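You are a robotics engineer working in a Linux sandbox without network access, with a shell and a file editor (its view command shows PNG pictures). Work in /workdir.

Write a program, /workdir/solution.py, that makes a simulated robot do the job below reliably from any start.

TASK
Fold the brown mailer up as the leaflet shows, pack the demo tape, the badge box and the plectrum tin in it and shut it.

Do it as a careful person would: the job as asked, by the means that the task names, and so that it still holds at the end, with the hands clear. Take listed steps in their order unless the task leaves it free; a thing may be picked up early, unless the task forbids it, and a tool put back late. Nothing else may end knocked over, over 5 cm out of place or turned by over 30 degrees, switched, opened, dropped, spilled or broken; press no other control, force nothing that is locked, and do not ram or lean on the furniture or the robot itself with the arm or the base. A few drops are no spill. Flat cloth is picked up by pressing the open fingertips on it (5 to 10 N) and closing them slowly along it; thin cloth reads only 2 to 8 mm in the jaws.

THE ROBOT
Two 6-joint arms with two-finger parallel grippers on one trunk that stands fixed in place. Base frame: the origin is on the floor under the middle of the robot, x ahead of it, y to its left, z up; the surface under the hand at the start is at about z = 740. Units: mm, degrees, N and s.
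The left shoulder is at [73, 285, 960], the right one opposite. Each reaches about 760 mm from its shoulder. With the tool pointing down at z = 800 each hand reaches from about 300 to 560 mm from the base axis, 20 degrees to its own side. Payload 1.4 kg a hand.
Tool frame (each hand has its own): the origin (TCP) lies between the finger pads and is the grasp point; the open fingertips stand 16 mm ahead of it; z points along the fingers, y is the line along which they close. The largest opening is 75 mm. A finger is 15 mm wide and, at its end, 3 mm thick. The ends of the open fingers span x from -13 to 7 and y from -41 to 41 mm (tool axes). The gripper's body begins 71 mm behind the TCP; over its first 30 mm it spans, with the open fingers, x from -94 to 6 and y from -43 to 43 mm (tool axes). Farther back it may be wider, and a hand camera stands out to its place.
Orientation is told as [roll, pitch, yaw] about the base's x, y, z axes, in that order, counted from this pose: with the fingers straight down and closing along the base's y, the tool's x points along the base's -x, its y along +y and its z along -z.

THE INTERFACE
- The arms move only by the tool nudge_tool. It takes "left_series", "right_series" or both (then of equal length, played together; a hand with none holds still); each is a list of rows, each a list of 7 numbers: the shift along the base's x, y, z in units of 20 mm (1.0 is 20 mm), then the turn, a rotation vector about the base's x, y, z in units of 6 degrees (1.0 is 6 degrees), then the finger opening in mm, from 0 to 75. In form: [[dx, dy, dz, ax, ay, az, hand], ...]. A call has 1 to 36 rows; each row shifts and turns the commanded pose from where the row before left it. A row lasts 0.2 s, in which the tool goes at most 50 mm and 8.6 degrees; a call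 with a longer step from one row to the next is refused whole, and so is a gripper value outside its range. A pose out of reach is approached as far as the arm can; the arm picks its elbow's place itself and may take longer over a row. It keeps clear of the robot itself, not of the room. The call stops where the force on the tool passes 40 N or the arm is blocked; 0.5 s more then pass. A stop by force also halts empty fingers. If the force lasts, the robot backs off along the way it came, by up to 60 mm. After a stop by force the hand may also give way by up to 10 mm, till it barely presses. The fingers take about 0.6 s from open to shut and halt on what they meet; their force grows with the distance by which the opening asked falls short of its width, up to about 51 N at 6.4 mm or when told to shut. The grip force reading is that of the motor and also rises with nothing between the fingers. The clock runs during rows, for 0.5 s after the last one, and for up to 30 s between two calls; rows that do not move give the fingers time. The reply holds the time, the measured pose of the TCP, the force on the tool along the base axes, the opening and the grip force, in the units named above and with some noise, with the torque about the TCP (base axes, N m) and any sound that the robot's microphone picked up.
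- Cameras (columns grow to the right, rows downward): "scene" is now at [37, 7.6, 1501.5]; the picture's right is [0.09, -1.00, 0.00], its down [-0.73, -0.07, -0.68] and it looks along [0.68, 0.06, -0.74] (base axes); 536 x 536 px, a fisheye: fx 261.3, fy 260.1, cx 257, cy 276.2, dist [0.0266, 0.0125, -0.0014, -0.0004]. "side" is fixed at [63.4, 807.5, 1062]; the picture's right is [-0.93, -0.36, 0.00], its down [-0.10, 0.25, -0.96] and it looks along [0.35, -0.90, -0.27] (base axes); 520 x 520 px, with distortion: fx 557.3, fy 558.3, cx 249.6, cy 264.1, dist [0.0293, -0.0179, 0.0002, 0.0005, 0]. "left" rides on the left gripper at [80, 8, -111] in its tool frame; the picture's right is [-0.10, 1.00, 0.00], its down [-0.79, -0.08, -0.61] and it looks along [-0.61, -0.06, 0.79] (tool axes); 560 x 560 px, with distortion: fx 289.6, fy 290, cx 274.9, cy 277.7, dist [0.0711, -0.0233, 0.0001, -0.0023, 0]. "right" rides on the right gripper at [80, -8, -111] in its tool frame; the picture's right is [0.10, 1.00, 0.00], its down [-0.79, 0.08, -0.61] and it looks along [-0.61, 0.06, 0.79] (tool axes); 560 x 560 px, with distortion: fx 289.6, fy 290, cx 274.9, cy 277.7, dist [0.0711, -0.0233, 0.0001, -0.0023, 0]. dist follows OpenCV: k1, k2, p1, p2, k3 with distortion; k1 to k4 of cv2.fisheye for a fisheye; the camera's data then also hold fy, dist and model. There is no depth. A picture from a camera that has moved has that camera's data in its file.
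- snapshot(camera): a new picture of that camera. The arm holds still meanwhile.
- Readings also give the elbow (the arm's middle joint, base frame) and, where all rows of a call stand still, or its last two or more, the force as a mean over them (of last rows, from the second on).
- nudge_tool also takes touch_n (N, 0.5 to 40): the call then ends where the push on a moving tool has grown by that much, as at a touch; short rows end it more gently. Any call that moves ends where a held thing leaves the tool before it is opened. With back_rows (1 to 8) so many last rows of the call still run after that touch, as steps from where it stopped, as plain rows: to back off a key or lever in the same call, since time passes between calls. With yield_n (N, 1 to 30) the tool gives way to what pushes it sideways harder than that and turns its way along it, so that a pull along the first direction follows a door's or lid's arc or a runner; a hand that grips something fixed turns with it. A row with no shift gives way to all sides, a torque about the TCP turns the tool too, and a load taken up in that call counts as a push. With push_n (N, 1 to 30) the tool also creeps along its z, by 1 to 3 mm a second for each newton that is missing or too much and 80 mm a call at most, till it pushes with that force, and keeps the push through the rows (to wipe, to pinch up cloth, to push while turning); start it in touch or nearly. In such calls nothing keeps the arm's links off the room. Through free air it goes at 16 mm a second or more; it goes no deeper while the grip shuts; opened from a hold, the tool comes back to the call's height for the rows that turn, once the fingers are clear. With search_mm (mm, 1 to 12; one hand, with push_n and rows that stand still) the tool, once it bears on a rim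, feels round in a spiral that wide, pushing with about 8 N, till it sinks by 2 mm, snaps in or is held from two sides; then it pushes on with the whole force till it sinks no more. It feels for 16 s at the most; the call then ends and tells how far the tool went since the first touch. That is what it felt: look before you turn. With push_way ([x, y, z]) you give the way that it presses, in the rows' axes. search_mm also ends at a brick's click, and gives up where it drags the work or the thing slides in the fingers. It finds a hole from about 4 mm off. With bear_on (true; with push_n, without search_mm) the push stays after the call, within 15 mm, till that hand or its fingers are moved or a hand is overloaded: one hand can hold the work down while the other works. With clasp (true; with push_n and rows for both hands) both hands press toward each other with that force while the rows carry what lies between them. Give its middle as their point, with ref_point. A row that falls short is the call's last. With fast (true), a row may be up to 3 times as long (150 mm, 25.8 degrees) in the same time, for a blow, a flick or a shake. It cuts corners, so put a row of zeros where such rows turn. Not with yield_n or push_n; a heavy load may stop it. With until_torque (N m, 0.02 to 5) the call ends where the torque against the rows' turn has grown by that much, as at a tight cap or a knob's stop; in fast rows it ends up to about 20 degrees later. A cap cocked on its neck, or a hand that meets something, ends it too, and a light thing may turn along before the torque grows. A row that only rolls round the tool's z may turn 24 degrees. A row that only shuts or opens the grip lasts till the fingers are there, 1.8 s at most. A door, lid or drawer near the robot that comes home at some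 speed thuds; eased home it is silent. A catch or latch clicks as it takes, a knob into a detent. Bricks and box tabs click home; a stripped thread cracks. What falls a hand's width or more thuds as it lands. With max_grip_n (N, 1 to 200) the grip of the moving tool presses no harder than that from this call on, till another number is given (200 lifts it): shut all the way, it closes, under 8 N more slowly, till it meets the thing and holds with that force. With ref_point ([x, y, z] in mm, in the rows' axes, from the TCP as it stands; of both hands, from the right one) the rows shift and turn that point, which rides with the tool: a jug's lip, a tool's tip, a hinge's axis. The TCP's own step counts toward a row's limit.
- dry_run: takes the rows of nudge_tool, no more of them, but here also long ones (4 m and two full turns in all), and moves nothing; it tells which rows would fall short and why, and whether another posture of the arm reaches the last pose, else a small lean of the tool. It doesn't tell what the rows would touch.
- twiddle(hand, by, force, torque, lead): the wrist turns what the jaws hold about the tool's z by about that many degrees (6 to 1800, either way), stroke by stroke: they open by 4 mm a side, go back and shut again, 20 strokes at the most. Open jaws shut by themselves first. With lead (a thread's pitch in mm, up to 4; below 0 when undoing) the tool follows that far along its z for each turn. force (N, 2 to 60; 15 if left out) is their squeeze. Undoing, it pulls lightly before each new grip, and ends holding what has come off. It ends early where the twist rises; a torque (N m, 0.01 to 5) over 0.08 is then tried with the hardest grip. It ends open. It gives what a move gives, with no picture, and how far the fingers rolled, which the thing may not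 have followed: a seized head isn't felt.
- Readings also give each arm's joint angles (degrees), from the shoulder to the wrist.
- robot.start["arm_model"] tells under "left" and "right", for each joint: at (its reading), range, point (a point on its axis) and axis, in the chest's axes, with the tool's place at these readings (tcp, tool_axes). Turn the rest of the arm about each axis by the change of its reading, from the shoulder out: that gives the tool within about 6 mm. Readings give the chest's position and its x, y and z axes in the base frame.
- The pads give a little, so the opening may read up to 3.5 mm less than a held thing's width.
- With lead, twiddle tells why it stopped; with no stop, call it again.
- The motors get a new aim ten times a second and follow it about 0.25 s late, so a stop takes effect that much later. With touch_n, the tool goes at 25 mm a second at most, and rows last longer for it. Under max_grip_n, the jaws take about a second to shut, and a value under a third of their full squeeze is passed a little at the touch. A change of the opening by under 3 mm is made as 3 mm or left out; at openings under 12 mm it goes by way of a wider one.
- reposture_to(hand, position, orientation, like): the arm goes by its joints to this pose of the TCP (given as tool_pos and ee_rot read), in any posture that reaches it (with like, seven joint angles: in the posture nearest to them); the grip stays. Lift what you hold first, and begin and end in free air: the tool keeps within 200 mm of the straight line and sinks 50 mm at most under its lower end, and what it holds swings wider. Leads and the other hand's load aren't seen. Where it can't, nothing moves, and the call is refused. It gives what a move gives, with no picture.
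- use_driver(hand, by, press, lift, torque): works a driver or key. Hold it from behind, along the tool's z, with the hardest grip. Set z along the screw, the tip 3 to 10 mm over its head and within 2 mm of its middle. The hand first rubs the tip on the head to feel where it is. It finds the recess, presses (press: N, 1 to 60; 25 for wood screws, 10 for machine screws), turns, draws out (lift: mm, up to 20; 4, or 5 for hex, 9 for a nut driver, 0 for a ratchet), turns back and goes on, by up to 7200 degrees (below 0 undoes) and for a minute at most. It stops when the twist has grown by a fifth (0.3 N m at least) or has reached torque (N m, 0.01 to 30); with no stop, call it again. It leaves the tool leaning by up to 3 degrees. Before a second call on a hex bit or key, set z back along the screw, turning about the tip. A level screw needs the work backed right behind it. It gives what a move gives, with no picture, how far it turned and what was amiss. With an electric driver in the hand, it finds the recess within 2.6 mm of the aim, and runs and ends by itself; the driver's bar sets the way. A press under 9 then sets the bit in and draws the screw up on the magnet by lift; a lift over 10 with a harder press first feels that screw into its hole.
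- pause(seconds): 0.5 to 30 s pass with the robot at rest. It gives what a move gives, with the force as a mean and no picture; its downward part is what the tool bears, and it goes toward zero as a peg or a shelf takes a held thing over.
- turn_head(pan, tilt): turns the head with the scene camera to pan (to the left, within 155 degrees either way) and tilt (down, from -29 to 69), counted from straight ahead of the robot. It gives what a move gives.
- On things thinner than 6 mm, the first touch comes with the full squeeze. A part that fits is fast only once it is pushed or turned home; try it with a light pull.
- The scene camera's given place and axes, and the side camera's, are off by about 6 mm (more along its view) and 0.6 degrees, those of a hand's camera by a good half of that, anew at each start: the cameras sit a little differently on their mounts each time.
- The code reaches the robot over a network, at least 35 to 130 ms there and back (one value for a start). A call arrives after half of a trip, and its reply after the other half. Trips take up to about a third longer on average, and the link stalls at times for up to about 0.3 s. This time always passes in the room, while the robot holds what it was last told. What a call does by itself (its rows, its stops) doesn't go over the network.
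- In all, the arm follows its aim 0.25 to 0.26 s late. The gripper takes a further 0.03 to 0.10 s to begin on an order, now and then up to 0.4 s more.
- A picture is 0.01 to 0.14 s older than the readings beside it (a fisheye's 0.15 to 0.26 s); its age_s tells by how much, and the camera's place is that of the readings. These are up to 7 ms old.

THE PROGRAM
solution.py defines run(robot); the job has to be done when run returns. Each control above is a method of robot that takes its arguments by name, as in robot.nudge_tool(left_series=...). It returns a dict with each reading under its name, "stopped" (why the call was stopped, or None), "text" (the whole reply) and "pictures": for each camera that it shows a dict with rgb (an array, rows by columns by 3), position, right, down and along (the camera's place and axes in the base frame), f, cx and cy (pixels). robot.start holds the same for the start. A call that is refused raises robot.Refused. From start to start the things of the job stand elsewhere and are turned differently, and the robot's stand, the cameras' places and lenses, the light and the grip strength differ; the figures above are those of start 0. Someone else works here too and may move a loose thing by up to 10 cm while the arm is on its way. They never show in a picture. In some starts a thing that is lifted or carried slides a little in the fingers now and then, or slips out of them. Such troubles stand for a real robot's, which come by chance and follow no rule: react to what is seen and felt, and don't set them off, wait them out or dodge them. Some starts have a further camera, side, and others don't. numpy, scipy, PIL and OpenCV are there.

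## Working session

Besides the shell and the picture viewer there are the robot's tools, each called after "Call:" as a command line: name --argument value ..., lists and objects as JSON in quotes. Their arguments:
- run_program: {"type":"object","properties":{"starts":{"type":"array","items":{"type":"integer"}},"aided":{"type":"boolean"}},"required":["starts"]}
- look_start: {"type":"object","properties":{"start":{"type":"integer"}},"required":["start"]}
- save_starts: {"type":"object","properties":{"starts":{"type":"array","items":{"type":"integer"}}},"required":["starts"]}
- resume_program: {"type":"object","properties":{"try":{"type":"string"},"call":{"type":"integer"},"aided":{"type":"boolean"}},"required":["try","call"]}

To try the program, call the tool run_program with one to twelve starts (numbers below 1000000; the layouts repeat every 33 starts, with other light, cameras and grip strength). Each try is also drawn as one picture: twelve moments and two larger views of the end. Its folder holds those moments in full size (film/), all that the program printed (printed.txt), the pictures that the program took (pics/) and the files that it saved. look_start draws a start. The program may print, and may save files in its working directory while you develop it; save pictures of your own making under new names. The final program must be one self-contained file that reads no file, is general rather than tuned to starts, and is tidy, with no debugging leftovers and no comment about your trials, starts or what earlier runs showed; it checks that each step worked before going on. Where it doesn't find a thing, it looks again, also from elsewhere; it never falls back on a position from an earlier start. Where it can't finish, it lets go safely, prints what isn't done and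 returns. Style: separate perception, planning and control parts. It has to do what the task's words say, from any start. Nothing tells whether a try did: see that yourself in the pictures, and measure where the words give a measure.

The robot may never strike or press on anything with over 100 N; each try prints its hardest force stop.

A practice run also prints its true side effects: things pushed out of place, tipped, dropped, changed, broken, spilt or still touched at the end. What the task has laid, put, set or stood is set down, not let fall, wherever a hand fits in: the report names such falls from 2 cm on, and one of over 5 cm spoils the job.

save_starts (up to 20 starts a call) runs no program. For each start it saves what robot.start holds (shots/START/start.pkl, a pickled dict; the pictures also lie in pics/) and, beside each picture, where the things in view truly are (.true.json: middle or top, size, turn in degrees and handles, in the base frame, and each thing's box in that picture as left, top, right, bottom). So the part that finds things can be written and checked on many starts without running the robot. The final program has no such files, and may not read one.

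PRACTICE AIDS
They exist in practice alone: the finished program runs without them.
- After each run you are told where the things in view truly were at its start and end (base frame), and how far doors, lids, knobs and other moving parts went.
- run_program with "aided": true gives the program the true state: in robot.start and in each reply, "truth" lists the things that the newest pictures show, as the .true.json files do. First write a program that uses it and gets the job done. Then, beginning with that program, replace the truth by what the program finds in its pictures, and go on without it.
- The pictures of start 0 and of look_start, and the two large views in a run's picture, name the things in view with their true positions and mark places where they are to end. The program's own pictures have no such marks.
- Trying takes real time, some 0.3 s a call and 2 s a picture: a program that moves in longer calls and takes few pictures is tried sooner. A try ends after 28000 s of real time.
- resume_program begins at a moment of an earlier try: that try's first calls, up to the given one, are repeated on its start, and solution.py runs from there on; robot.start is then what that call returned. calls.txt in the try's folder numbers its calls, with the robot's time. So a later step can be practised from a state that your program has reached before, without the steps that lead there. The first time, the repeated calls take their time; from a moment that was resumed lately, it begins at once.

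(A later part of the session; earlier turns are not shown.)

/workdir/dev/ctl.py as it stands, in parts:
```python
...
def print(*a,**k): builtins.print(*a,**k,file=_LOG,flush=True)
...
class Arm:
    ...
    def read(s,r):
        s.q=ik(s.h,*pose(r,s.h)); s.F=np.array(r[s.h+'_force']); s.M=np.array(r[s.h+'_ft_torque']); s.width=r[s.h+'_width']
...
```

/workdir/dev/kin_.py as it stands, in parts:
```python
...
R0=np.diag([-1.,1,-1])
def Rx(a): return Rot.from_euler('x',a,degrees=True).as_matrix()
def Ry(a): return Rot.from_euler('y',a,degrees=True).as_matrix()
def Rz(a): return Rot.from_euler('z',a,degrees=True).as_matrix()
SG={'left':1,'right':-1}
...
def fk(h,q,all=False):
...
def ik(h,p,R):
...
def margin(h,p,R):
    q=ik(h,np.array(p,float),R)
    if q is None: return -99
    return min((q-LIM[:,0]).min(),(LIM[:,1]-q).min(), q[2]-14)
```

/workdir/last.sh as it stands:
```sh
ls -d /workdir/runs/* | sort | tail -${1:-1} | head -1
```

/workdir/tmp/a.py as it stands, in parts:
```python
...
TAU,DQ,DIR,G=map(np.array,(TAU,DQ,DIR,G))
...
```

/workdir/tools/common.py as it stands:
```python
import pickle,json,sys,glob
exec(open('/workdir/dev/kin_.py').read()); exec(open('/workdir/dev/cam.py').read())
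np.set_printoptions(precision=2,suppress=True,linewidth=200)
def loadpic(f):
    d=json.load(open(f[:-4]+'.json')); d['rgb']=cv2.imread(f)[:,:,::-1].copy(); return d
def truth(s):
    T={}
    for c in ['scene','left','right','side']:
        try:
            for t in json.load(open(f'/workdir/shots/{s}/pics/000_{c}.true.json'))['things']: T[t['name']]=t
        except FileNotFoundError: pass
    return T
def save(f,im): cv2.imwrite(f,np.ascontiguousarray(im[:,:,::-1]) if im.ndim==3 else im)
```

View /workdir/runs/022_start31/film.png

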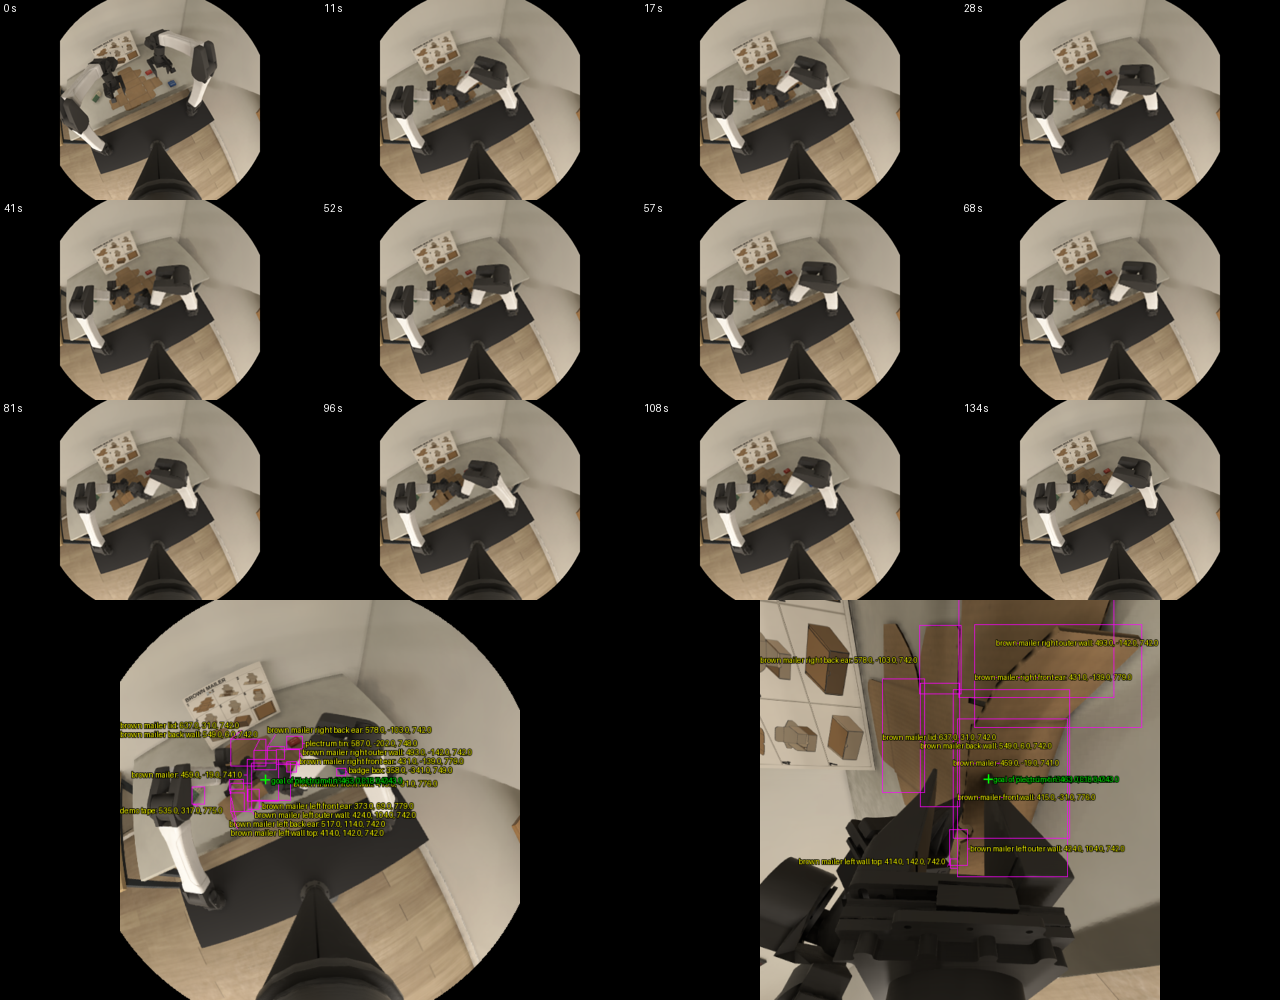

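```bash
cd /workdir; cut -c1-170 runs/022_start31/log.txt | grep -v '^      fw' | tail -32; cut -c1-170 runs/023_start31/log.txt | head -20; cat tools/ortho.py; cat tmp/a.py
```

```text
resumed /workdir/runs/021_start31/state.pkl 53
54 l [-25.7  39.9  -1.2] F [ 0.7  0.  18.6] e [-2.2  0.3 -2.3] fw=52 lfe=-1 ([438,-23,741],-79,0)  
55 r [  52.1 -102.8   35.7] F [0.1 0.1 2.2] e [-1.4 -2.4 -1.5] fw=52 lfe=-1 ([438,-23,741],-79,0)  
56 r [ 50.6 -28.5  49.7] F [-4.2 -0.8  2.3] e [-0.9 -0.7 -0.5] fw=123 lfe=-1 ([438,-23,741],-79,0)  
57 r [ 51.1 -96.8  45. ] F [ 0.6 -0.6  0.9] e [-1.5 -1.4 -1. ] fw=62 lfe=-1 ([438,-23,741],-79,0)  
RESULT 122.6 61.8
58 r [ 48.6 -15.9  42.4] F [-4.4 -1.5  3.9] e [-0.7  1.3  1.4] fw=136 rfe=-3 lfe=-3 ([438,-23,741],-79,0)  
59 r [ 50.4 -83.5  54.2] F [ 1.   0.4 -0.7] e [-1.5 -0.7 -0.1] fw=70 rfe=-1 lfe=-1 ([438,-23,741],-79,0)  
RESULT 136.5 70.1
60 r [47.9 -9.6 37.5] F [-7.2 -1.5  9.4] e [-1.6  1.5  8.5] fw=143 rfe=-17 lfe=-17 ([440,-23,741],-79,0)  
61 r [ 50.6 -67.8  58.7] F [ 0.5  1.8 -1.7] e [-0.8 -0.7 -0.4] fw=83 rfe=-5 lfe=-5 ([440,-23,741],-79,0)  
RESULT 143.1 83.4
62 r [46.8 -7.  30.3] F [-8.7 -2.2 11.8] e [ 0.7  3.  15.3] fw=149 rfe=-34 row=1 lfe=-34 rbe=1 ([446,-22,741],-77,0)  
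63 r [ 50.9 -52.4  58.5] F [ 0.7  1.  -0.6] e [ 0.1 -1.1 -1.3] fw=99 rfe=-18 low=1 lfe=-18 rbe=1 ([447,-22,741],-77,0)  
RESULT 149.3 98.6
64 r [46.8 -3.  19.5] F [-7.  -1.3 11.5] e [ 4.6  4.4 19.6] rfe=-73 fw=160 lfe=-73 row=1 rbe=1 ([455,-20,741],-75,0)  
65 r [ 49.3 -41.4  55.8] F [ 0.9  0.6 -0.8] e [-0.4 -0.2 -0.5] fw=110 rfe=-35 low=1 lfe=-35 row=1 rbe=1 ([459,-19,741],-74,0)  
RESULT 159.9 110.4
   rest 10 fw=109 rfe=-35 lfe=-35 row=1 rbe=1 ([459,-19,741],-74,0) [[-0.1, -0.6, 18.6], [0.4, -0.3, 0.0]]
   rest 25 fw=108 rfe=-35 lfe=-35 row=1 rbe=1 ([459,-19,741],-74,0) [[0.3, 0.4, 18.0], [0.9, -0.4, -0.4]]
   68 right fw=108 rfe=-35 lfe=-35 row=1 rbe=1 ([459,-19,741],-74,0)
   69 side fw=108 rfe=-35 lfe=-35 row=1 rbe=1 ([459,-19,741],-74,0)
real 90.36753606796265 sim 133.8
resumed /workdir/runs/022_start31/state.pkl 59
60 r [ 49.1 -15.6  44.1] F [-3.3 -1.5  3.7] e [0.5 1.1 2.4] fw=136 rfe=-2 lfe=-2 ([438,-23,741],-79,0)  
      fw 135.6
   rest 5 fw=136 rfe=-2 lfe=-2 ([438,-23,741],-79,0) [[-0.2, -0.1, 19.0], [-3.3, -1.8, 3.4]]
62 r [ 50.8 -84.3  53.7] F [ 1.4 -1.   0.5] e [-1.3 -1.1 -0.3] fw=79 rfe=-1 lfe=-1 ([438,-23,741],-79,0)  
      fw 79.2
RESULT 135.6 5 79.2
63 r [ 46.9 -13.2  44.6] F [-4.3 -0.1  4.7] e [2.4 3.7 2.9] fw=137 rfe=-3 lfe=-3 ([438,-23,741],-79,0)  
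      fw 136.7
   rest 28 fw=137 rfe=-5 lfe=-5 ([438,-23,741],-79,0) [[-0.7, -0.4, 19.2], [-3.4, -0.5, 4.2]]
65 r [ 51.8 -83.3  53.1] F [1.3 0.5 0.2] e [-0.1 -1.9 -0.8] fw=82 rfe=-1 lfe=-1 ([438,-23,741],-79,0)  
      fw 81.6
RESULT 136.7 28 81.6
   rest 5 fw=82 rfe=-1 lfe=-1 ([438,-23,741],-79,0) [[-0.5, 0.1, 19.0], [0.8, 0.8, -1.0]]
67 r [ 148.4 -100.   119.6] F [-0.6  0.2 -1.1] e [-0.3  1.6 -0.4] fw=82 rfe=-1 lfe=-1 ([438,-23,741],-79,0)  
      fw 81.6
68 l [-392.9  -65.2  188.5] F [-2.1 -1.1 -0.2] e [-0.9  0.2 -1.5] rfe=-1 fw=82 lfe=-1 ([438,-23,741],-79,0)  
69 l [-501.2 -132.2  202.2] F [ 0.8  0.3 -0.9] e [-2.4  3.8  2.2] rfe=-1 fw=82 lfe=-1 ([438,-23,741],-79,0)  
   70 side rfe=-1 fw=82 lfe=-1 ([438,-23,741],-79,0)
71 l [-501.4 -133.3  201.6] F [0.2 0.5 0.6] e [-3.4  3.8  1.6] rfe=-1 fw=82 lfe=-1 ([438,-23,741],-79,0)  
exec(open('/workdir/tools/common.py').read()); exec(open('/workdir/dev/flat.py').read())
ims=[]; S=5.0
xs=np.arange(1000,50,-S); ys=np.arange(750,-750,-S)
X,Y=np.meshgrid(xs,ys,indexing='ij')
px=lambda p:(int((750-p[1])/S),int((1000-p[0])/S))
for s in range(int(sys.argv[1]),int(sys.argv[2])):
    c=Cam(loadpic(f'/workdir/shots/{s}/pics/000_scene.png')); im=c.sample(np.stack([X,Y,X*0+740],-1)).copy(); T=truth(s)
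    m=T['brown mailer']; P=POLY@Rz(m['yaw'])[:2,:2].T+m['centre'][:2]
    cv2.polylines(im,[np.array([px(p) for p in P])],True,(255,255,0),1)
    for n,col in (('demo tape',(0,255,0)),('badge box',(0,0,255)),('plectrum tin',(255,0,0))):
        if n in T:
            t=T[n]; P=np.array([[1,1],[1,-1],[-1,-1],[-1,1]])*t['size'][:2]/2@Rz(t['yaw'])[:2,:2].T+t['centre'][:2]
            cv2.polylines(im,[np.array([px(p) for p in P])],True,col,1)
    for x in range(200,1000,200):
        for y in range(-600,601,300): cv2.circle(im,px((x,y)),1,(255,0,255),-1)
    cv2.putText(im,str(s),(3,14),0,.5,(255,0,0),2); ims.append(im)
while len(ims)%5: ims.append(ims[0]*0)
save('/workdir/tmp/m.png',np.vstack([np.hstack(ims[i:i+5]) for i in range(0,len(ims),5)]))
exec(open('tools/common.py').read()); exec(open('dev/flat.py').read())
np.set_printoptions(precision=1,suppress=True,linewidth=200,formatter={'float':'{:5.2f}'.format})
def grav(h,q):
    p,R,P=fk(h,q,True); s=SG[h]; W=P[3]
    coms=[(P[0]+P[1])/2,(P[1]+P[2])/2,(P[2]+P[3])/2,W+R@[0,0,70]]; ms=[1.4,1.0,0.5,1.0]
    n=Rz(-s*q[0])@[0,1,0]; a5=Rz(-s*q[0])@Ry(q[1]+q[2]+q[3])@[-s,0,0]
    t=[0]
    for j in range(3): t.append(sum(np.cross(coms[k]-P[j],[0,0,-9.81*ms[k]])@n for k in range(j,4))/1000)
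    t.append(np.cross(coms[3]-W,[0,0,-9.81])@a5/1000); t.append(0)
    return np.array(t)
def jac(h,q):
    p,R=fk(h,q); J=np.zeros((6,6))
    for j in range(6):
        d=np.zeros(6); d[j]=1e-3; p2,R2=fk(h,q+d); J[:3,j]=(p2-p)/1000/np.radians(1e-3); J[3:,j]=Rot.from_matrix(R2@R.T).as_rotvec()/np.radians(1e-3)
    return J
TAU=[];DQ=[];DIR=[];G=[]
for f in sorted(glob.glob('runs/010*/rec.pkl')):
  rec=pickle.load(open(f,'rb'))
  for h in SG:
    D=[]
    for e in rec:
        if e['h']!=h: continue
        m=e['m'];r=e['r'];B=Rz(m['yaw']); o=np.array([*m['centre'][:2],742.7])
        c=Cam(e['pic']); p0,R0_=c.p.copy(),c.R.copy()
        x,n,k=fitcam(c,B,o,ranges=(35,25,20,12,6,3,3))
        p=np.array(r[h+'_tool_pos']);R=Rot.from_euler('xyz',r[h+'_ee_rot'],degrees=True).as_matrix()@R0
        q=ik(h,p,R); qc=ik(h,*e['cmd']); q0=ik(h,*e['c0'])
        D.append((c,q,np.clip((qc-q0)/2,-1,1),grav(h,q),R.T@(p0-p),R.T@R0_,c.p.copy(),c.R.copy()))
        TAU.append(jac(h,q).T@np.r_[r[h+'_force'],r[h+'_ft_torque']]); DQ.append(qc-q); DIR.append(qc-q0); G.append(grav(h,q))
    qm=np.mean([d[1] for d in D],0)
    def place(x,d,dq=0):
        c,q,dr,g,cp,cR=d[:6]
        p,R=fk(h,q+x[:6]-x[6:12]*dr+np.r_[0,x[12:16],0]*g+x[25:31]*(q-qm)/57.3+x[31:37]*((q-qm)/57.3)**2+dq)
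        c.p=p+R@(cp+x[16:19]); c.R=R@Rot.from_rotvec(x[19:22]/57.3).as_matrix()@cR
        return p,R
    def res(x):
        out=[x[:6]/3,x[6:12]/1,x[12:16]/.5,x[16:19]/3,x[19:22]/.3,x[22:25]/.3,x[25:37]/2]
        for d in D:
            place(x,d); c=d[0]; P,n,e=c.obs
            Wp=np.c_[P,0*P[:,0]]@(B@Rz(x[24])).T+o+[x[22],x[23],0]
            out.append(((c.project(Wp[::3])-e[::3])*n[::3]).sum(1)/2)
        return np.concatenate(out)
    r=least_squares(res,np.zeros(37),loss='soft_l1'); x=r.x
    print(f,h,'rms px',2*r.fun[37:].std()); print(' off',x[:6],'back',x[6:12],'\n sag',x[12:16],'cam',x[16:22],'blank',x[22:25],'\n gain',x[25:31],'quad',x[31:])
TAU,DQ,DIR,G=map(np.array,(TAU,DQ,DIR,G))
for j in range(6):
    k=abs(DIR[:,j])>3; s=np.sign(DIR[k,j])
    a=np.linalg.lstsq(np.c_[s,s*0+1,s*abs(G[k,j])],DQ[k,j],rcond=None)[0]
    print(j,'kp',np.polyfit(np.radians(DQ[:,j]),TAU[:,j],1),'corr',np.corrcoef(DQ[:,j],TAU[:,j])[0,1].round(2),'lag',(DQ[k,j]*s).mean().round(2),(DQ[k,j]*s).std().round(2),a)
```

```bash
cd /workdir; python3 tools/ortho.py 0 12 2>&1 | tail -3; ls -la tmp
```

```text
total 3540
drwxr-xr-x 2 agent agent    4096 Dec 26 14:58 .
drwxr-xr-x 9 agent agent    4096 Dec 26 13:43 ..
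-rw-r--r-- 1 agent agent    2797 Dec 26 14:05 a.py
-rw-r--r-- 1 agent agent    1180 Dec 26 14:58 g.py
-rw-r--r-- 1 agent agent       0 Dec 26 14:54 log.txt
-rw-r--r-- 1 agent agent 1132626 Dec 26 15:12 m.png
-rw-r--r-- 1 agent agent  866796 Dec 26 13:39 m2.png
-rw-r--r-- 1 agent agent 1603609 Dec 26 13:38 m3.png
```

View /workdir/tmp/m.png

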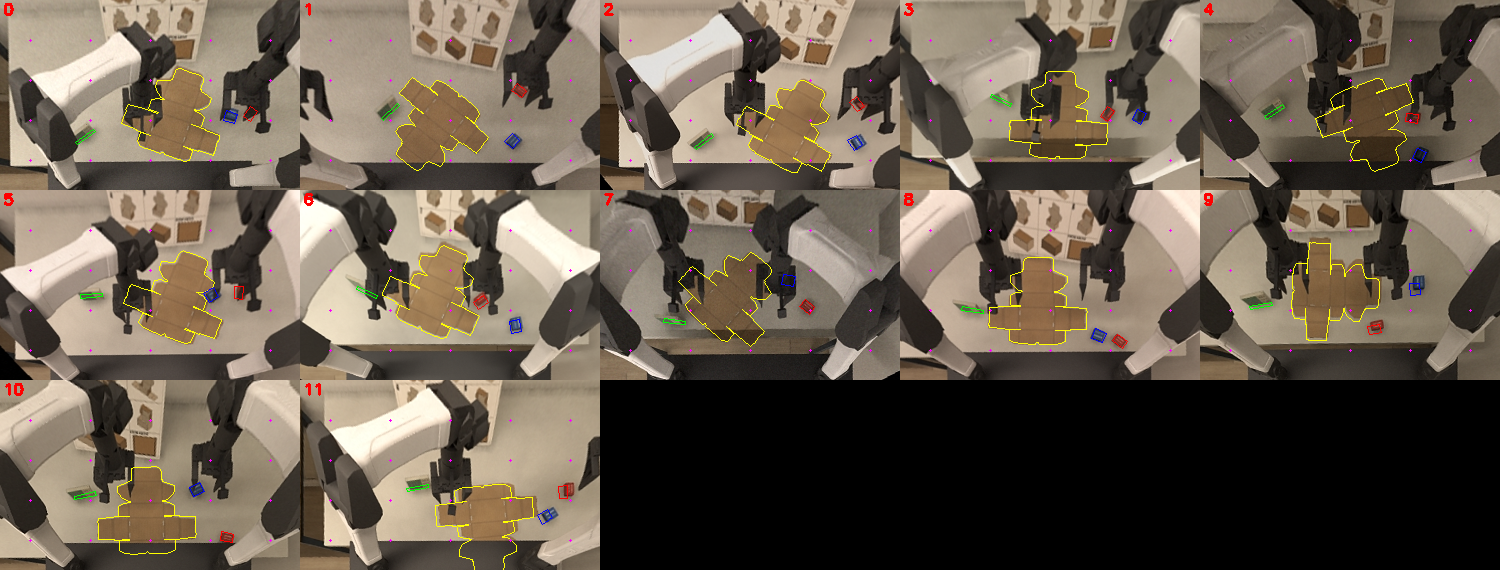

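```bash
cd /workdir; cat > dev/geo.py <<'EOF'
def V(*a): return np.array(a,float)
def unit(v): return np.asarray(v,float)/np.linalg.norm(v)
def turn(axis,a): return Rot.from_rotvec(np.radians(a)*unit(axis)).as_matrix()
TABLE=740.; CARD=2.7; UP=V(0,0,1)
def both(half): return half+[(-x,y) for x,y in half[::-1]]
PANELS={'base':(None,None,0,both([(90.5,-56.5),(90.5,56.5)])),
 'front':('base',(0,-1),56.5,both([(3.6,-120.7),(6.7,-122.8),(9.5,-129.5),(86.3,-129.5),(86.3,-56.5)])),
 'back':('base',(0,1),56.5,both([(86.3,56.5),(86.3,129.5)])),
 'lid':('back',(0,1),129.5,both([(80,129.5),(80,239)])),
 'flap':('lid',(0,1),239,both([(75,239),(75,282.5),(70,297),(60,303),(52,304.2)]))}
for s in (1,-1):
    for name,parent,d,poly in (
        ('fear','front',87.5,[(87.5,-128),(114.3,-125.8),(139.5,-112),(139.5,-64.3),(135.8,-60.3),(87.5,-60.3)]),
        ('bear','back',87.5,[(87.5,128),(114.3,125.8),(139.5,112),(139.5,64.3),(135.8,60.3),(87.5,60.3)]),
        ('outer','base',90.5,[(90.5,-58),(164,-58),(164,58),(90.5,58)]),
        ('top',('outer',s),164,[(164,-55),(170.5,-55),(170.5,55),(164,55)]),
        ('inner',('top',s),170.5,[(170.5,-54),(242.5,-51),(242.5,-41),(244.5,-38.5),(244.5,-21),(242.5,-19),(242.5,19),(244.5,21),(244.5,38.5),(242.5,41),(242.5,51),(170.5,54)]),
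        ('wing','lid',80,[(80,133.8),(90,135.5),(100,139),(111,146),(122.5,155.8),(133.8,168.8),(142.6,180.5),(142.6,212),(80,232.5)])):
        PANELS[name,s]=(parent,(s,0),d,[(s*x,y) for x,y in poly])
class Mailer:
    def __init__(s,x,y,yaw,ang=None):
        s.pos=V(x,y,TABLE+CARD/2); s.yaw=yaw; s.ang={k:0. for k in PANELS}; s.ang.update(ang or {})
    def bent(s,ang):
        return Mailer(*s.pos[:2],s.yaw,{**s.ang,**ang})
    def frame(s,k='base'):
        parent,u,d,_=PANELS[k]
        if parent is None: return Rz(s.yaw),s.pos
        R,p=s.frame(parent); u=V(*u,0); T=turn(np.cross(u,UP),s.ang[k])
        return R@T,p+R@(d*u-T@(d*u))
    def at(s,k,x,y,z=0):
        R,p=s.frame(k); return p+R@V(x,y,z)
    def way(s,k,x,y,z=0): return s.frame(k)[0]@V(x,y,z)
    def pinch(s,k,xy,back,cam):
        z=-unit(s.way(k,*back)); x=s.way(k,*cam); x=unit(x-z*(x@z))
        return s.at(k,*xy),np.c_[x,np.cross(z,x),z]
def hand(back,cam):
    z=-unit(back); x=unit(cam-z*(np.asarray(cam)@z)); return np.c_[x,np.cross(z,x),z]
def cs(a): return np.cos(np.radians(a)),np.sin(np.radians(a))
EOF
cat > tools/chk.py <<'EOF'
exec(open('/workdir/tools/common.py').read()); exec(open('/workdir/dev/geo.py').read())
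from scipy.spatial import cKDTree
np.set_printoptions(precision=0,suppress=True,linewidth=200)
TIP=V(0,0,16)
def _box(lo,hi,d=7):
    ax=[np.linspace(a,b,int((b-a)/d)+2) for a,b in zip(lo,hi)]; G=np.stack(np.meshgrid(*ax,indexing='ij'),-1).reshape(-1,3)
    return G[(np.isclose(G,lo)|np.isclose(G,hi)).any(1)]
def _cyl(a,b,r,d=10):
    a,b=V(*a),V(*b); z=unit(b-a); x=unit(np.cross(z,[.3,.5,.8])); y=np.cross(z,x)
    t=np.linspace(0,2*np.pi,int(6.3*r/d)+1); ring=r*(np.outer(np.cos(t),x)+np.outer(np.sin(t),y))
    return np.concatenate([a+(b-a)*u+ring for u in np.linspace(0,1,int(np.linalg.norm(b-a)/d)+2)]+[a+ring/2,b+ring/2])
_F=[]
for z in np.arange(16,-59,-3.):
    x0=np.interp(-z,[-16,28,42,48],[-6,-50,-75,-95]); t=3+(16-z)*21/66
    for x in np.linspace(x0,6,int((6-x0)/4)+2): _F+=[(x,0,z),(x,t*np.interp(x,[-95,-40,6],[.5,1,1]),z)]
_F=np.array(_F)
_B=np.concatenate([_box((-97,-47,-85),(8,47,-58)),_box((-94,-20,-112),(-72,20,-85)),_cyl((-44,0,-85),(-44,0,-195),30)])
_C=np.concatenate([_box((73,-20,-137),(103,20,-107)),_cyl((-14,0,-124),(75,0,-124),7,6)])
def cloud(h,p,R,w=0,t=TIP):
    p=p-R@t; q=ik(h,p,R)
    out={'fing':np.r_[_F+[0,w/2,0],_F*[1,-1,1]-[0,w/2,0]]@R.T+p,'body':_B@R.T+p,'cam':_C@R.T+p}
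    if q is not None:
        P=fk(h,q,True)[2]; a=Rz(-SG[h]*q[0])@Ry(q[1]+q[2]+q[3])@[-1,0,0]
        out['wrist']=np.r_[_cyl(P[3]+35*a,P[3]+100*a,35),_cyl(P[2],P[3],35)]; out['arm']=_cyl(P[1],P[2],42,16)
    return out,q
def pdist(m,k,P):
    R,p=m.frame(k); L=(P-p)@R; poly=np.array(PANELS[k][3],float); a=poly; e=np.roll(poly,-1,0)-a
    d=L[:,None,:2]-a; u=np.clip((d*e).sum(-1)/(e*e).sum(-1),0,1); dist=np.linalg.norm(d-u[...,None]*e,axis=-1).min(1)
    cr=((a[:,1]>L[:,None,1])!=((a+e)[:,1]>L[:,None,1]))&(L[:,None,0]<a[:,0]+e[:,0]*d[...,1]/(e[:,1]+1e-12))
    dist[cr.sum(1)%2==1]=0
    return np.hypot(dist,L[:,2]).min()-1.35
def check(label,h,p,R,m=None,w=0,t=TIP,skip=(),other=None,lim=14):
    c,q=cloud(h,p,R,w,t); s=f'{label:>10} {h[0]} mg{margin(h,p-R@t,R):4.0f} q{q} '
    for n,P in c.items():
        z=P[:,2].min()-740
        if z<lim and n!='fing': s+=f' {n}-table:{z:.0f}'
        pl=np.linalg.norm(np.maximum(np.c_[P[:,0]-172,abs(P[:,1])-400,P[:,2]-850],0),axis=1).min()
        if pl<25: s+=f' {n}-platf:{pl:.0f}'
        if m:
            for k in PANELS:
                if n=='fing' and k in skip: continue
                d=pdist(m,k,P)
                if d<lim: s+=f' {n}-{k if isinstance(k,str) else k[0]+"+-"[k[1]<0]}:{d:.0f}'
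        if other is not None:
            for n2,P2 in other.items():
                d=cKDTree(P2).query(P)[0].min()
                if d<25: s+=f' {n}/{n2}:{d:.0f}'
    print(s); return c
def draw(scenes,f='/workdir/tmp/m.png',S=.8):
    cols=[]
    for m,cl in scenes:
        col=[]
        for A in (V(0,-1,0,-1,0,0),V(0,-1,0,0,0,-1),V(1,0,0,0,0,-1)):
            A=A.reshape(2,3); im=np.full((300,380,3),255,np.uint8); o=m.pos+[0,0,110]
            px=lambda P:np.int32((P-o)@A.T*S*.7+[190,150])
            for c,colr in zip(cl,((200,0,0),(0,0,200))):
                for P in c.values():
                    u=px(P); u=u[(u>=0).all(1)&(u<[380,300]).all(1)]; im[u[:,1],u[:,0]]=colr
            for k in PANELS: cv2.polylines(im,[px(np.array([m.at(k,*v) for v in PANELS[k][3]]))],True,(0,140,0),1)
            col.append(im)
        cols.append(np.vstack(col))
    save(f,np.hstack(cols))
EOF
cat > tmp/p1.py <<'EOF'
exec(open('/workdir/tools/chk.py').read())
import sys
cx,cy=float(sys.argv[1]),float(sys.argv[2])
m=Mailer(cx,cy,0)
c,s_=cs(50)
H=check('hold','left',m.at('base',-10,-5,1.35),hand(m.way('base',-.3*s_,s_,c),V(-1,0,0)),m,skip=['base'])
for lean in (0,20):
  for a in (40,60,80,110,143):
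    mm=m.bent({'front':a}); c,s_=cs(lean)
    check(f'fw{a}','right',*mm.pinch('front',(-30,-56.5-48),(-s_,-c),(-1,0)),mm,skip=['front'],other=H if a<=80 else None)
m=m.bent({'front':90})
c,s_=cs(35)
H=check('hold','right',m.at('base',-30,-5,1.35),hand(m.way('base',-s_,0,c),V(-1,0,0)),m,skip=['base'])
H=check('hold','right',m.at('base',0,0,1.35),hand(m.way('base',-.2,-.2,1),V(-1,0,0)),m,skip=['base'])
for lean in (0,25):
  for a,l in ((30,10),(60,0),(90,-25),(120,-50),(143,-70)):
    mm=m.bent({'back':a,'lid':l}); c,s_=cs(lean)
    check(f'bw{a}','left',*mm.pinch('lid',(-30,232),(-s_,c),(-1,0)),mm,skip=['lid','flap'],other=H if a<=90 else None)
for a,l in ((45,8),(60,0),(90,-25),(120,-50),(143,-70)):
    mm=m.bent({'back':a,'lid':l}); c,s_=cs(45)
    check(f'bwc{a}','left',*mm.pinch('lid',(-62,221),(-s_,c),(-1,0)),mm,skip=['lid','flap',('wing',-1)],other=H if a<=90 else None)
EOF
python3 tmp/p1.py 390 -60
```

```text
      hold l mg  58 q[ 35.  48. 117. -29.  61.  53.]  body-table:12 body-back:9
      fw40 r mg  38 q[  1.  40. 117.  22.  40.   2.] 
      fw60 r mg  59 q[ 11.  31. 115.  27.  61.  13.] 
      fw80 r mg  50 q[ 23.  32. 106.  38.  81.  23.] 
     fw110 r mg  24 q[ 37.  49.  79.  64. 106.  39.] 
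     fw143 r mg -99 qNone 
      fw40 r mg  32 q[  1.  29. 143. -22.  44.  23.] 
      fw60 r mg  36 q[ 13.  18. 139.  -5.  68.  24.] 
      fw80 r mg  46 q[ 27.  18. 129.  11.  91.  29.] 
     fw110 r mg  47 q[ 43.  35. 102.  41. 118.  39.] 
     fw143 r mg  -1 q[ 53.  73.  53.  89. 136.  58.] 
      hold r mg  46 q[ 45.  30. 129.  -4. 114.  40.]  body-front:3 body-fear-:3 cam-platf:16
      hold r mg  69 q[ 31.  39. 106.  19.  86.  33.]  body-front:-0 body-fear+:12
      bw30 l mg  38 q[  4.  28. 115.  33.  40.   6.]  body-flap:0
      bw60 l mg  42 q[ 20.  21. 102.  46.  62.  23.]  body-flap:0
      bw90 l mg  37 q[28. 24. 92. 51. 68. 30.]  body-flap:0
     bw120 l mg  33 q[35. 31. 82. 55. 74. 37.]  body-flap:0
     bw143 l mg  32 q[39. 37. 76. 56. 77. 40.]  body-flap:0
      bw30 l mg  28 q[  5.  10. 147. -16.  49.  32.]  body-flap:-1
      bw60 l mg  45 q[ 25.   0. 130.  14.  77.  36.]  body-flap:-1
      bw90 l mg  55 q[ 35.   5. 120.  21.  86.  42.]  body-flap:-1
     bw120 l mg  62 q[ 43.  13. 109.  26.  93.  46.]  body-flap:-1
     bw143 l mg  61 q[ 47.  20. 104.  27.  97.  49.]  body-flap:-1
     bwc45 l mg  12 q[ 31. -13. 163. -26.  90.  47.]  body-flap:14 cam-platf:15
     bwc60 l mg  22 q[ 40. -13. 153. -11. 100.  47.]  body-flap:14
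     bwc90 l mg  34 q[ 49.  -7. 141.  -2. 110.  51.]  body-flap:14
    bwc120 l mg  45 q[ 56.   4. 130.   4. 117.  54.]  body-flap:14
    bwc143 l mg  51 q[ 59.  12. 124.   6. 120.  56.]  body-flap:14
```

```bash
cd /workdir; cat > dev/ctl.py <<'EOF'
import pickle,builtins,time
_LOG=open('log.txt','w')
def print(*a,**k): builtins.print(*a,**k,file=_LOG,flush=True)
np.set_printoptions(precision=1,suppress=True,linewidth=200)
def pose(r,h):
    return np.array(r[h+'_tool_pos']), Rot.from_euler('xyz',r[h+'_ee_rot'],degrees=True).as_matrix()@R0
def grav(h,q):
    p,R,P=fk(h,q,True); s=SG[h]; W=P[3]
    coms=[(P[0]+P[1])/2,(P[1]+P[2])/2,(P[2]+P[3])/2,W+R@[0,0,70]]; ms=[1.4,1.0,0.5,1.0]
    n=Rz(-s*q[0])@[0,1,0]; a5=Rz(-s*q[0])@Ry(q[1]+q[2]+q[3])@[-s,0,0]
    t=[0]
    for j in range(3): t.append(sum(np.cross(coms[k]-P[j],[0,0,-9.81*ms[k]])@n for k in range(j,4))/1000)
    t.append(np.cross(coms[3]-W,[0,0,-9.81])@a5/1000); t.append(0)
    return np.array(t)
def jac(h,q,t=(0,0,0)):
    p,R,P=fk(h,q,True); s=SG[h]; p=p+R@np.array(t,float)
    n=Rz(-s*q[0])@[0,1,0]; a5=Rz(-s*q[0])@Ry(q[1]+q[2]+q[3])@[-s,0,0]
    ax=np.array([[0,0,-s],n,n,n,a5,R@Rx(-90*s)@[0,1,0]]); at=np.array([[60,300*s,960],P[0],P[1],P[2],P[3],P[3]])
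    return np.r_[np.cross(ax,p-at).T/1000,ax.T]
FRIC=V(.26,.7,.45,.35,.45,.4)
KP=V(85,85,85,11,11,11)
TIP=V(0,0,16); ZERO=np.zeros(3)
OTHER={'left':'right','right':'left'}; HAND={1:'left',-1:'right'}
CAL31={'left':(V(0.01,1.30,-1.25,1.34,1.20,-0.57),V(0,-0.07,0.21,0.13,-0.12,0)),'right':(V(0,0.88,-0.28,1.43,1.26,1.60),V(0,0.01,0.01,0.63,0.03,0))}
class Way:
    def __init__(s,p,R,w=None,F=ZERO,M=ZERO,step=30,n=None,pad=0,free=False):
        s.p,s.R,s.w,s.load,s.step,s.n,s.pad,s.free=np.array(p,float),R,w,np.r_[F,M],step,n,pad,free
class Arm:
    def __init__(s,h,r):
        s.h=h; s.off,s.sag=CAL31[h]; s.dp=V(5,0,0); s.read(r); s.w=r[h+'_width']; s.reset(r)
    def reset(s,r):
        s.cmd=pose(r,s.h); s.goal=s.q.copy(); s.load=np.zeros(6); s.dir=np.zeros(6); s.tip=TIP
    def read(s,r):
        s.q=ik(s.h,*pose(r,s.h)); s.F=np.array(r[s.h+'_force']); s.M=np.array(r[s.h+'_ft_torque']); s.width=r[s.h+'_width']
    def true(s,q=None,t=TIP):
        q=s.q if q is None else q
        p,R=fk(s.h,q+s.off+s.sag*grav(s.h,q)); return p+s.dp+R@t,R
    def solve(s,p,R,t=TIP):
        q=ik(s.h,p-s.dp-R@t,R); return q-s.off-s.sag*grav(s.h,q-s.off)
    def plan(s,ways):
        out=[]
        for wp in ways:
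            w0=s.w; w1=w0 if wp.w is None else wp.w; tip=lambda u: TIP+[0,wp.pad*(w0+(w1-w0)*u)/2,0]
            qa=s.goal; p0,Ra=s.true(qa,tip(0)); rv=Rot.from_matrix(wp.R@Ra.T).as_rotvec()
            qb=s.solve(wp.p,wp.R,tip(1))
            n=wp.n or int(max(np.linalg.norm(wp.p-p0)/(45 if wp.free else wp.step),np.degrees(np.linalg.norm(rv))/7.5))+1
            for k in range(1,n+1):
                u=k/n
                q=qa+(qb-qa)*u if wp.free else s.solve(p0+(wp.p-p0)*u,Rot.from_rotvec(rv*u).as_matrix()@Ra,tip(u))
                s.dir=np.clip(s.dir+(q-s.goal)/.15,-1,1); s.goal=q
                out.append((q+FRIC*s.dir+np.degrees(jac(s.h,q,tip(u)).T@(s.load+(wp.load-s.load)*u)/KP),w0+(w1-w0)*u if wp.pad else w1))
            s.load,s.w,s.tip=wp.load,w1,tip(1)
        return out
    def rows(s,qs):
        out=[]
        for q,w in qs:
            p,R=fk(s.h,q); d=p-s.cmd[0]; rv=np.degrees(Rot.from_matrix(R@s.cmd[1].T).as_rotvec())
            n=int(max(np.linalg.norm(d)/49.5,np.linalg.norm(rv)/8.55))+1
            out+=[[float(x) for x in (*(d/20/n),*(rv/6/n),w)] for _ in range(n)]; s.cmd=(p,R)
        return out
NAMES={'front':'front wall','back':'back wall','lid':'lid','flap':'tuck flap'}
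for s_,n_ in ((1,'right'),(-1,'left')):
    for k_,v_ in dict(fear='front ear',bear='back ear',outer='outer wall',top='wall top',inner='inner wall',wing='lid wing').items(): NAMES[k_,s_]=n_+' '+v_
def short(k): return k if isinstance(k,str) else k[0]+'+-'[k[1]<0]
class Bot:
    def __init__(s,robot):
        s.robot=robot; s.r=robot.start; s.n=0; s.T={}; s.arm={h:Arm(h,s.r) for h in SG}; s.note(s.r); s.t0=time.time(); s.states={}; s.mem={}
        if s.r['clock']>0:
            import glob
            for f in sorted(glob.glob('/workdir/runs/*/state.pkl'))[::-1]:
                st=pickle.load(open(f,'rb')); key=(s.r['clock'],tuple(s.r['left_tool_pos']),tuple(s.r['right_tool_pos']))
                k=sorted([k for k in st if abs(k[0]-key[0])<1.5 and np.allclose(k[1:],key[1:],atol=.8)],key=lambda k:abs(k[0]-key[0]))
                if k:
                    d=pickle.loads(st[k[0]]); s.n=d['n']; s.T=d['T']; s.mem=d.get('mem',{})
                    for h in SG: s.arm[h].__dict__.update(d[h])
                    print('resumed',f,s.n); break
    def keep(s):
        s.states[(s.r['clock'],tuple(s.r['left_tool_pos']),tuple(s.r['right_tool_pos']))]=pickle.dumps(dict(n=s.n,T=s.T,mem=s.mem,**{h:s.arm[h].__dict__ for h in SG}))
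        pickle.dump(s.states,open('state.pkl','wb'))
    def note(s,r):
        for t in r.get('truth',[]): s.T[t['name'].replace('brown mailer ','')]=t
    def truth(s):
        t=s.T['brown mailer']
        return Mailer(*t['centre'][:2],t['yaw'],{k:s.T[n]['now'] for k,n in NAMES.items() if n in s.T})
    def tr(s):
        m=s.truth(); t=s.T['brown mailer']; seen={t['name'].replace('brown mailer ','') for t in s.r.get('truth',[])}
        a={short(k)+'?'*(NAMES[k] not in seen):round(v) for k,v in m.ang.items() if abs(v)>=.5}; old=getattr(s,'_a',{}); s._a=a
        return '[%d %d %d%s] '%(*m.pos[:2],m.yaw,' T%d'%t['tilt'] if t['tilt'] else '')+' '.join(f'{k}={v}' for k,v in a.items() if old.get(k)!=v)
    def go(s,hold=0,kw={},**ways):
        return s.send({h:s.arm[h].rows(s.arm[h].plan(w)) for h,w in ways.items()},hold,**kw)
    def do(s,h,ways,hold=0,**kw): return s.go(hold,kw,**{h:ways})
    def send(s,rows,hold=0,**kw):
        n=max(map(len,rows.values()))+hold
        for h in rows: rows[h]+=[[0]*6+[s.arm[h].w]]*(n-len(rows[h]))
        bad=[]
        for i in range(0,n,36):
            s.r=s.robot.nudge_tool(**{h+'_series':rows[h][i:i+36] for h in rows},**kw); s.n+=1
            bad+=[l[-110:] for l in s.r['text'].split('\n') if 'reach' in l or 'ound' in l or 'heard' in l or 'click' in l]
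            if s.r['stopped'] or 'out of reach' in s.r['text']: break
        s.note(s.r)
        for h,a in s.arm.items(): a.read(s.r)
        m=s.truth(); I=lambda v:'('+','.join('%.0f'%x for x in v)+')'
        out=[]
        for h in rows:
            a=s.arm[h]; p,R=a.true(t=a.tip); pg,Rg=a.true(a.goal,a.tip); loc=lambda v:v@Rz(m.yaw)
            out.append(f'{h[0]}{I(loc(p-m.pos))} F{I(loc(a.F))} e{I(loc(p-pg))} r{I(loc(np.degrees(Rot.from_matrix(R@Rg.T).as_rotvec())))} w{a.width:.1f}')
        print(s.n,*out,s.tr(),(s.r['stopped'] or '')[:40],bad or '')
        if s.r['stopped'] or 'out of reach' in s.r['text']:
            for h in rows: s.arm[h].reset(s.r)
        s.keep()
        return s.r
    def snap(s,cam):
        r=s.robot.snapshot(camera=cam); s.n+=1; s.note(r); return r
    def rest(s,t):
        s.r=s.robot.pause(seconds=t); s.n+=1; s.note(s.r); print(s.n,'rest',t,s.tr()); s.keep()
    def done(s):
        s._a={}; print('END',s.tr(),'real %.0f sim %.0f'%(time.time()-s.t0,s.r['clock']))
def aim(h,p,tilt=0,roll=0):
    a=np.degrees(np.arctan2(p[1]-300*SG[h],p[0]-60))
    return (np.array(p,float),Rz(a)@Ry(-tilt)@R0@Rz(roll))
def park(h,w=None): return Way(*aim(h,[300,SG[h]*360,950]),w=w,free=True)
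EOF
cat > mk.sh <<'EOF'
cd /workdir; cat dev/kin_.py dev/cam.py dev/geo.py dev/ctl.py "$@" > solution.py; python3 -m py_compile solution.py
EOF
cat > dev/st.py <<'EOF'
def fit(h,p,R): return margin(h,p-R@TIP,R)
def rise(b,h,z=900,w=None):
    p,R=b.arm[h].true(b.arm[h].goal)
    return [Way(p,R,n=2)]*bool(b.arm[h].load.any())+[Way(V(p[0],p[1],max(p[2],z)),R,w=w)]
def item_truth(b,name):
    t=b.T[name]; return V(*t['centre'][:2],TABLE),t['yaw'],t['size']
def carry(b,h,name,to,to_yaw):
    p,yaw,size=item_truth(b,name); z=max(size[2]-25,4); best=(-1e9,)
    for k in (0,180) if size[0]>70 else (0,90,180,270):
        for lean in range(-40,41,10):
            for flip in (0,180):
                G=Rz(k)@Ry(lean)@R0; Ra,Rb=Rz(yaw)@G,Rz(to_yaw+flip)@G
                s=min(min(fit(h,q+UP*u,R) for q,R in ((p,Ra),(to,Rb)) for u in (z,z+90)),20)-abs(lean)/10-3*(k%180>0)
                if s>best[0]: best=(s,Ra,Rb)
    s,Ra,Rb=best; print('carry',name,s); p=p+UP*z; to=to+UP*z
    b.do(h,[Way(p+UP*90,Ra,75,free=True),Way(p+UP*20,Ra),Way(p,Ra,step=8)],2)
    b.do(h,[Way(p,Ra,0,n=1)],max_grip_n=20)
    b.do(h,[Way(p+UP*90,Ra),Way(to+UP*90,Rb,free=True),Way(to+UP*15,Rb),Way(to,Rb,step=5)],2)
    b.do(h,[Way(to,Rb,75,n=3),Way(to+UP*90,Rb),park(h)],max_grip_n=200)
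def press(b,h,p,R,force=25,w=0):
    b.do(h,[Way(p+UP*100,R,w,free=True),Way(p+UP*10,R),Way(p,R,step=4),Way(p,R,F=-force*UP,n=3)],1)
def scoop(b,h,m,root,edge,s,cam,top,passes=2):
    _,u2,d,_=PANELS[root]; u=m.way('base',*u2); ax=np.cross(u,UP); L=edge-d
    o=m.at('base',*(V(*u2)*d+V(*s)))-UP*(CARD/2+1.6)
    def tool(t): c,n=cs(t); return hand(c*UP+n*u,cam)
    pad=np.sign(tool(0)[:,1]@u)
    def arc(a,dr,t,f=0,fp=0,**k):
        c,n=cs(a); rad=c*u+n*UP
        return Way(o+(L+dr)*rad,tool(t),F=-f*rad+fp*(c*UP-n*u),pad=pad,**k)
    lift=np.degrees(9/L); k=73/L
    b.do(h,[Way(o+(L+12)*u+UP*90,tool(10),75,pad=pad,free=True)])
    for i in range(passes):
        b.do(h,[Way(o+(L+12)*u+UP*10,tool(10),pad=pad,step=20),arc(0,10,10,step=4)],1)
        b.do(h,[arc(0,0,10,step=5),arc(0,0,10,3,n=2)],1)
        b.do(h,[arc(lift,0,10,3,n=1)])
        if i<passes-1: b.do(h,[arc(lift,0,10,1,n=2),arc(lift,3,10,n=3)])
    b.do(h,[arc(5*k,-1,32,5*k,1.7*k),arc(5*k,-1,52,5*k,1.7*k)])
    b.do(h,[arc(a,-1,52,5*k,3*k) for a in range(10,top+1,10)])
    return pad
EOF
cat > dev/e8.py <<'EOF'
def run(robot):
    b=Bot(robot)
    b.go(left=[park('left')],right=[park('right')])
    carry(b,'right','badge box',V(330,-500,TABLE),0)
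    carry(b,'right','plectrum tin',V(440,-500,TABLE),0)
    carry(b,'left','demo tape',V(380,480,TABLE),20)
    m=b.truth(); h='right'
    R=Rz(-20)@R0; p=m.at('base',0,0,1.35)
    press(b,h,p,R,15,75)
    to=V(380,-110,p[2])
    for u in (.25,.5,.75,1): b.do(h,[Way(p+(to-p)*u,Rz(86*u)@R,F=-15*UP)],1)
    b.do(h,rise(b,h)); b.snap('scene'); b.done()
EOF
sh mk.sh dev/st.py dev/e8.py
```

```text
(no output)
```

Call:
run_program --starts '[31]' --aided true

```text
start 31: the program ran to its end; ended at 67 s after 20 calls; force stops 0; side effects: none; picture: runs/024_start31/film.png
truly, at the start (base frame, mm): brown mailer middle [425.0, -23.0, 741.0], turned -86.0 degrees; demo tape middle [535.0, 317.0, 775.0], turned -55.0 degrees; brown mailer inside top [429.0, -23.0, 743.0], turned -86.0 degrees; badge box middle [358.0, -341.0, 749.0], turned 90.0 degrees; plectrum tin middle [563.0, -209.0, 748.0], turned 96.0 degrees; brown mailer left front ear middle [326.0, 82.0, 741.0], turned to -0.0 degrees (shut 90.0, open 0.0); brown mailer left outer wall middle [416.0, 104.0, 741.0], turned to -0.0 degrees (shut 90.0, open 0.0); brown mailer left wall top middle [413.0, 144.0, 741.0], turned to 0.0 degrees (shut 90.0, open 0.0); brown mailer front wall middle [333.0, -30.0, 741.0], turned to -0.0 degrees (shut 90.0, open 0.0); brown mailer left inner wall middle [410.0, 183.0, 741.0], turned to 0.0 degrees (shut 90.0, open 0.0); brown mailer right front ear middle [342.0, -142.0, 741.0], turned to -0.0 degrees (shut 90.0, open 0.0); brown mailer right inner wall middle [441.0, -229.0, 741.0], turned to 0.0 degrees (shut 90.0, open 0.0); brown mailer right wall top middle [438.0, -190.0, 741.0], turned to 0.0 degrees (shut 90.0, open 0.0); brown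 mailer right outer wall middle [435.0, -150.0, 741.0], turned to -0.0 degrees (shut 90.0, open 0.0); brown mailer left back ear middle [508.0, 96.0, 741.0], turned to 0.0 degrees (shut 90.0, open 0.0); brown mailer back wall middle [518.0, -16.0, 741.0], turned to -0.0 degrees (shut 90.0, open 0.0)
truly, at the end (base frame, mm): brown mailer middle [432.0, -51.0, 741.0], turned -83.0 degrees; demo tape middle [377.0, 469.0, 775.0], turned 21.0 degrees; brown mailer inside top [436.0, -50.0, 743.0], turned -83.0 degrees; badge box middle [371.0, -424.0, 749.0], turned 86.0 degrees; plectrum tin middle [445.0, -492.0, 748.0], turned 0.0 degrees; brown mailer front wall middle [340.0, -62.0, 742.0], turned to 0.1 degrees (shut 90.0, open 0.0); brown mailer right front ear middle [355.0, -174.0, 742.0], turned to 0.0 degrees (shut 90.0, open 0.0); brown mailer right outer wall middle [448.0, -177.0, 742.0], turned to 0.0 degrees (shut 90.0, open 0.0); brown mailer right wall top middle [453.0, -217.0, 742.0], turned to 0.0 degrees (shut 90.0, open 0.0); brown mailer left front ear middle [327.0, 50.0, 742.0], turned to 0.2 degrees (shut 90.0, open 0.0); brown mailer back wall middle [524.0, -39.0, 742.0], turned to 0.1 degrees (shut 90.0, open 0.0); brown mailer right back ear middle [537.0, -151.0, 742.0], turned to 0.0 degrees (shut 90.0, open 0.0); brown mailer right inner wall middle [458.0, -256.0, 742.0], turned to -0.0 degrees (shut 90.0, open 0.0); brown mailer left outer wall middle [416.0, 76.0, 742.0], turned to 0.0 degrees (shut 90.0, open 0.0); brown mailer left back ear middle [509.0, 73.0, 742.0], turned to 0.2 degrees (shut 90.0, open 0.0); brown mailer left wall top middle [411.0, 115.0, 742.0], turned to -0.0 degrees (shut 90.0, open 0.0)
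truly, parts that move: brown mailer left front ear turns from 90 (shut) to 0 (open) degrees: -0 at the start, -0 to 0.2 on the way, 0.2 at the end; brown mailer left outer wall turns from 90 (shut) to 0 (open) degrees: -0 at the start, -0 to 0.1 on the way, 0 at the end; brown mailer left wall top turns from 90 (shut) to 0 (open) degrees: 0 at the start, 0 to 0 on the way, -0 at the end; brown mailer front wall turns from 90 (shut) to 0 (open) degrees: -0 at the start, -0 to 0.1 on the way, 0.1 at the end; brown mailer left inner wall turns from 90 (shut) to 0 (open) degrees: 0 at the start, 0 to 0 on the way, 0 at the end; brown mailer right front ear turns from 90 (shut) to 0 (open) degrees: -0 at the start, -0 to -0 on the way, 0 at the end; brown mailer right inner wall turns from 90 (shut) to 0 (open) degrees: 0 at the start, 0 to 0 on the way, -0 at the end; brown mailer right wall top turns from 90 (shut) to 0 (open) degrees: 0 at the start, 0 to 0 on the way, 0 at the end
```

```bash
cd /workdir; cut -c1-220 $(sh last.sh)/log.txt
```

```text
1 l(-392,-97,208) F(1,2,-1) e(-1,1,-1) r(0,0,-0) w75.0 r(329,-146,208) F(-1,1,2) e(2,2,-0) r(0,-0,0) w75.0 [425 -23 -86]   
carry badge box 20.0
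2 r(311,-90,1) F(-0,1,0) e(-1,-1,-1) r(-0,0,0) w75.0 [425 -23 -86]   
3 r(311,-90,1) F(-0,-0,0) e(-1,-1,-2) r(-0,1,1) w0.0 [425 -23 -86]   
4 r(468,-129,2) F(1,0,1) e(-1,-1,-1) r(-0,0,0) w0.0 [425 -23 -86]   
5 r(329,-148,208) F(1,1,0) e(1,1,-0) r(0,0,-0) w75.0 [425 -23 -86]   
carry plectrum tin 15.0
6 r(195,124,4) F(0,-1,1) e(-1,-1,2) r(-0,-0,-0) w75.0 [425 -23 -86]   
7 r(194,124,3) F(0,1,3) e(-1,-1,0) r(0,-0,-0) w61.4 [425 -23 -86]   
8 r(476,-19,5) F(-1,0,3) e(-0,-1,3) r(0,0,-0) w61.4 [425 -23 -86]   
9 r(329,-148,210) F(1,2,1) e(1,-0,1) r(0,-0,-0) w75.0 [425 -23 -86]   
carry demo tape 18.0
10 l(-332,132,44) F(-1,1,0) e(-0,-1,-0) r(0,0,-0) w75.0 [425 -23 -86]   
11 l(-331,132,40) F(-0,-1,1) e(1,-1,-4) r(0,-0,-0) w16.7 [425 -23 -86]   
12 l(-504,-13,42) F(-0,0,0) e(1,-3,-2) r(-0,-0,0) w16.7 [425 -23 -86]   
13 l(-390,-100,210) F(1,0,-1) e(1,-2,1) r(0,0,0) w75.0 [425 -23 -86]   
14 r(0,-4,-6) F(1,2,14) e(0,-4,-7) r(-1,-0,-0) w75.0 [425 -23 -86]   
15 r(2,-17,-3) F(-5,2,11) e(-19,-4,-4) r(-0,3,-1) w74.4 [425 -23 -86]   
16 r(6,-31,-2) F(-6,1,11) e(-26,-3,-3) r(0,4,-0) w74.4 [427 -32 -85]   
17 r(15,-44,-1) F(-5,-0,12) e(-28,-0,-3) r(0,5,0) w74.7 [430 -41 -84]   
18 r(27,-55,-2) F(-4,-1,11) e(-28,4,-3) r(1,5,2) w74.7 [432 -48 -83]   
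19 r(49,-64,156) F(0,-1,0) e(-3,-5,-2) r(-1,1,1) w75.0 [432 -51 -83]   
END [432 -51 -83]  real 83 sim 66
```

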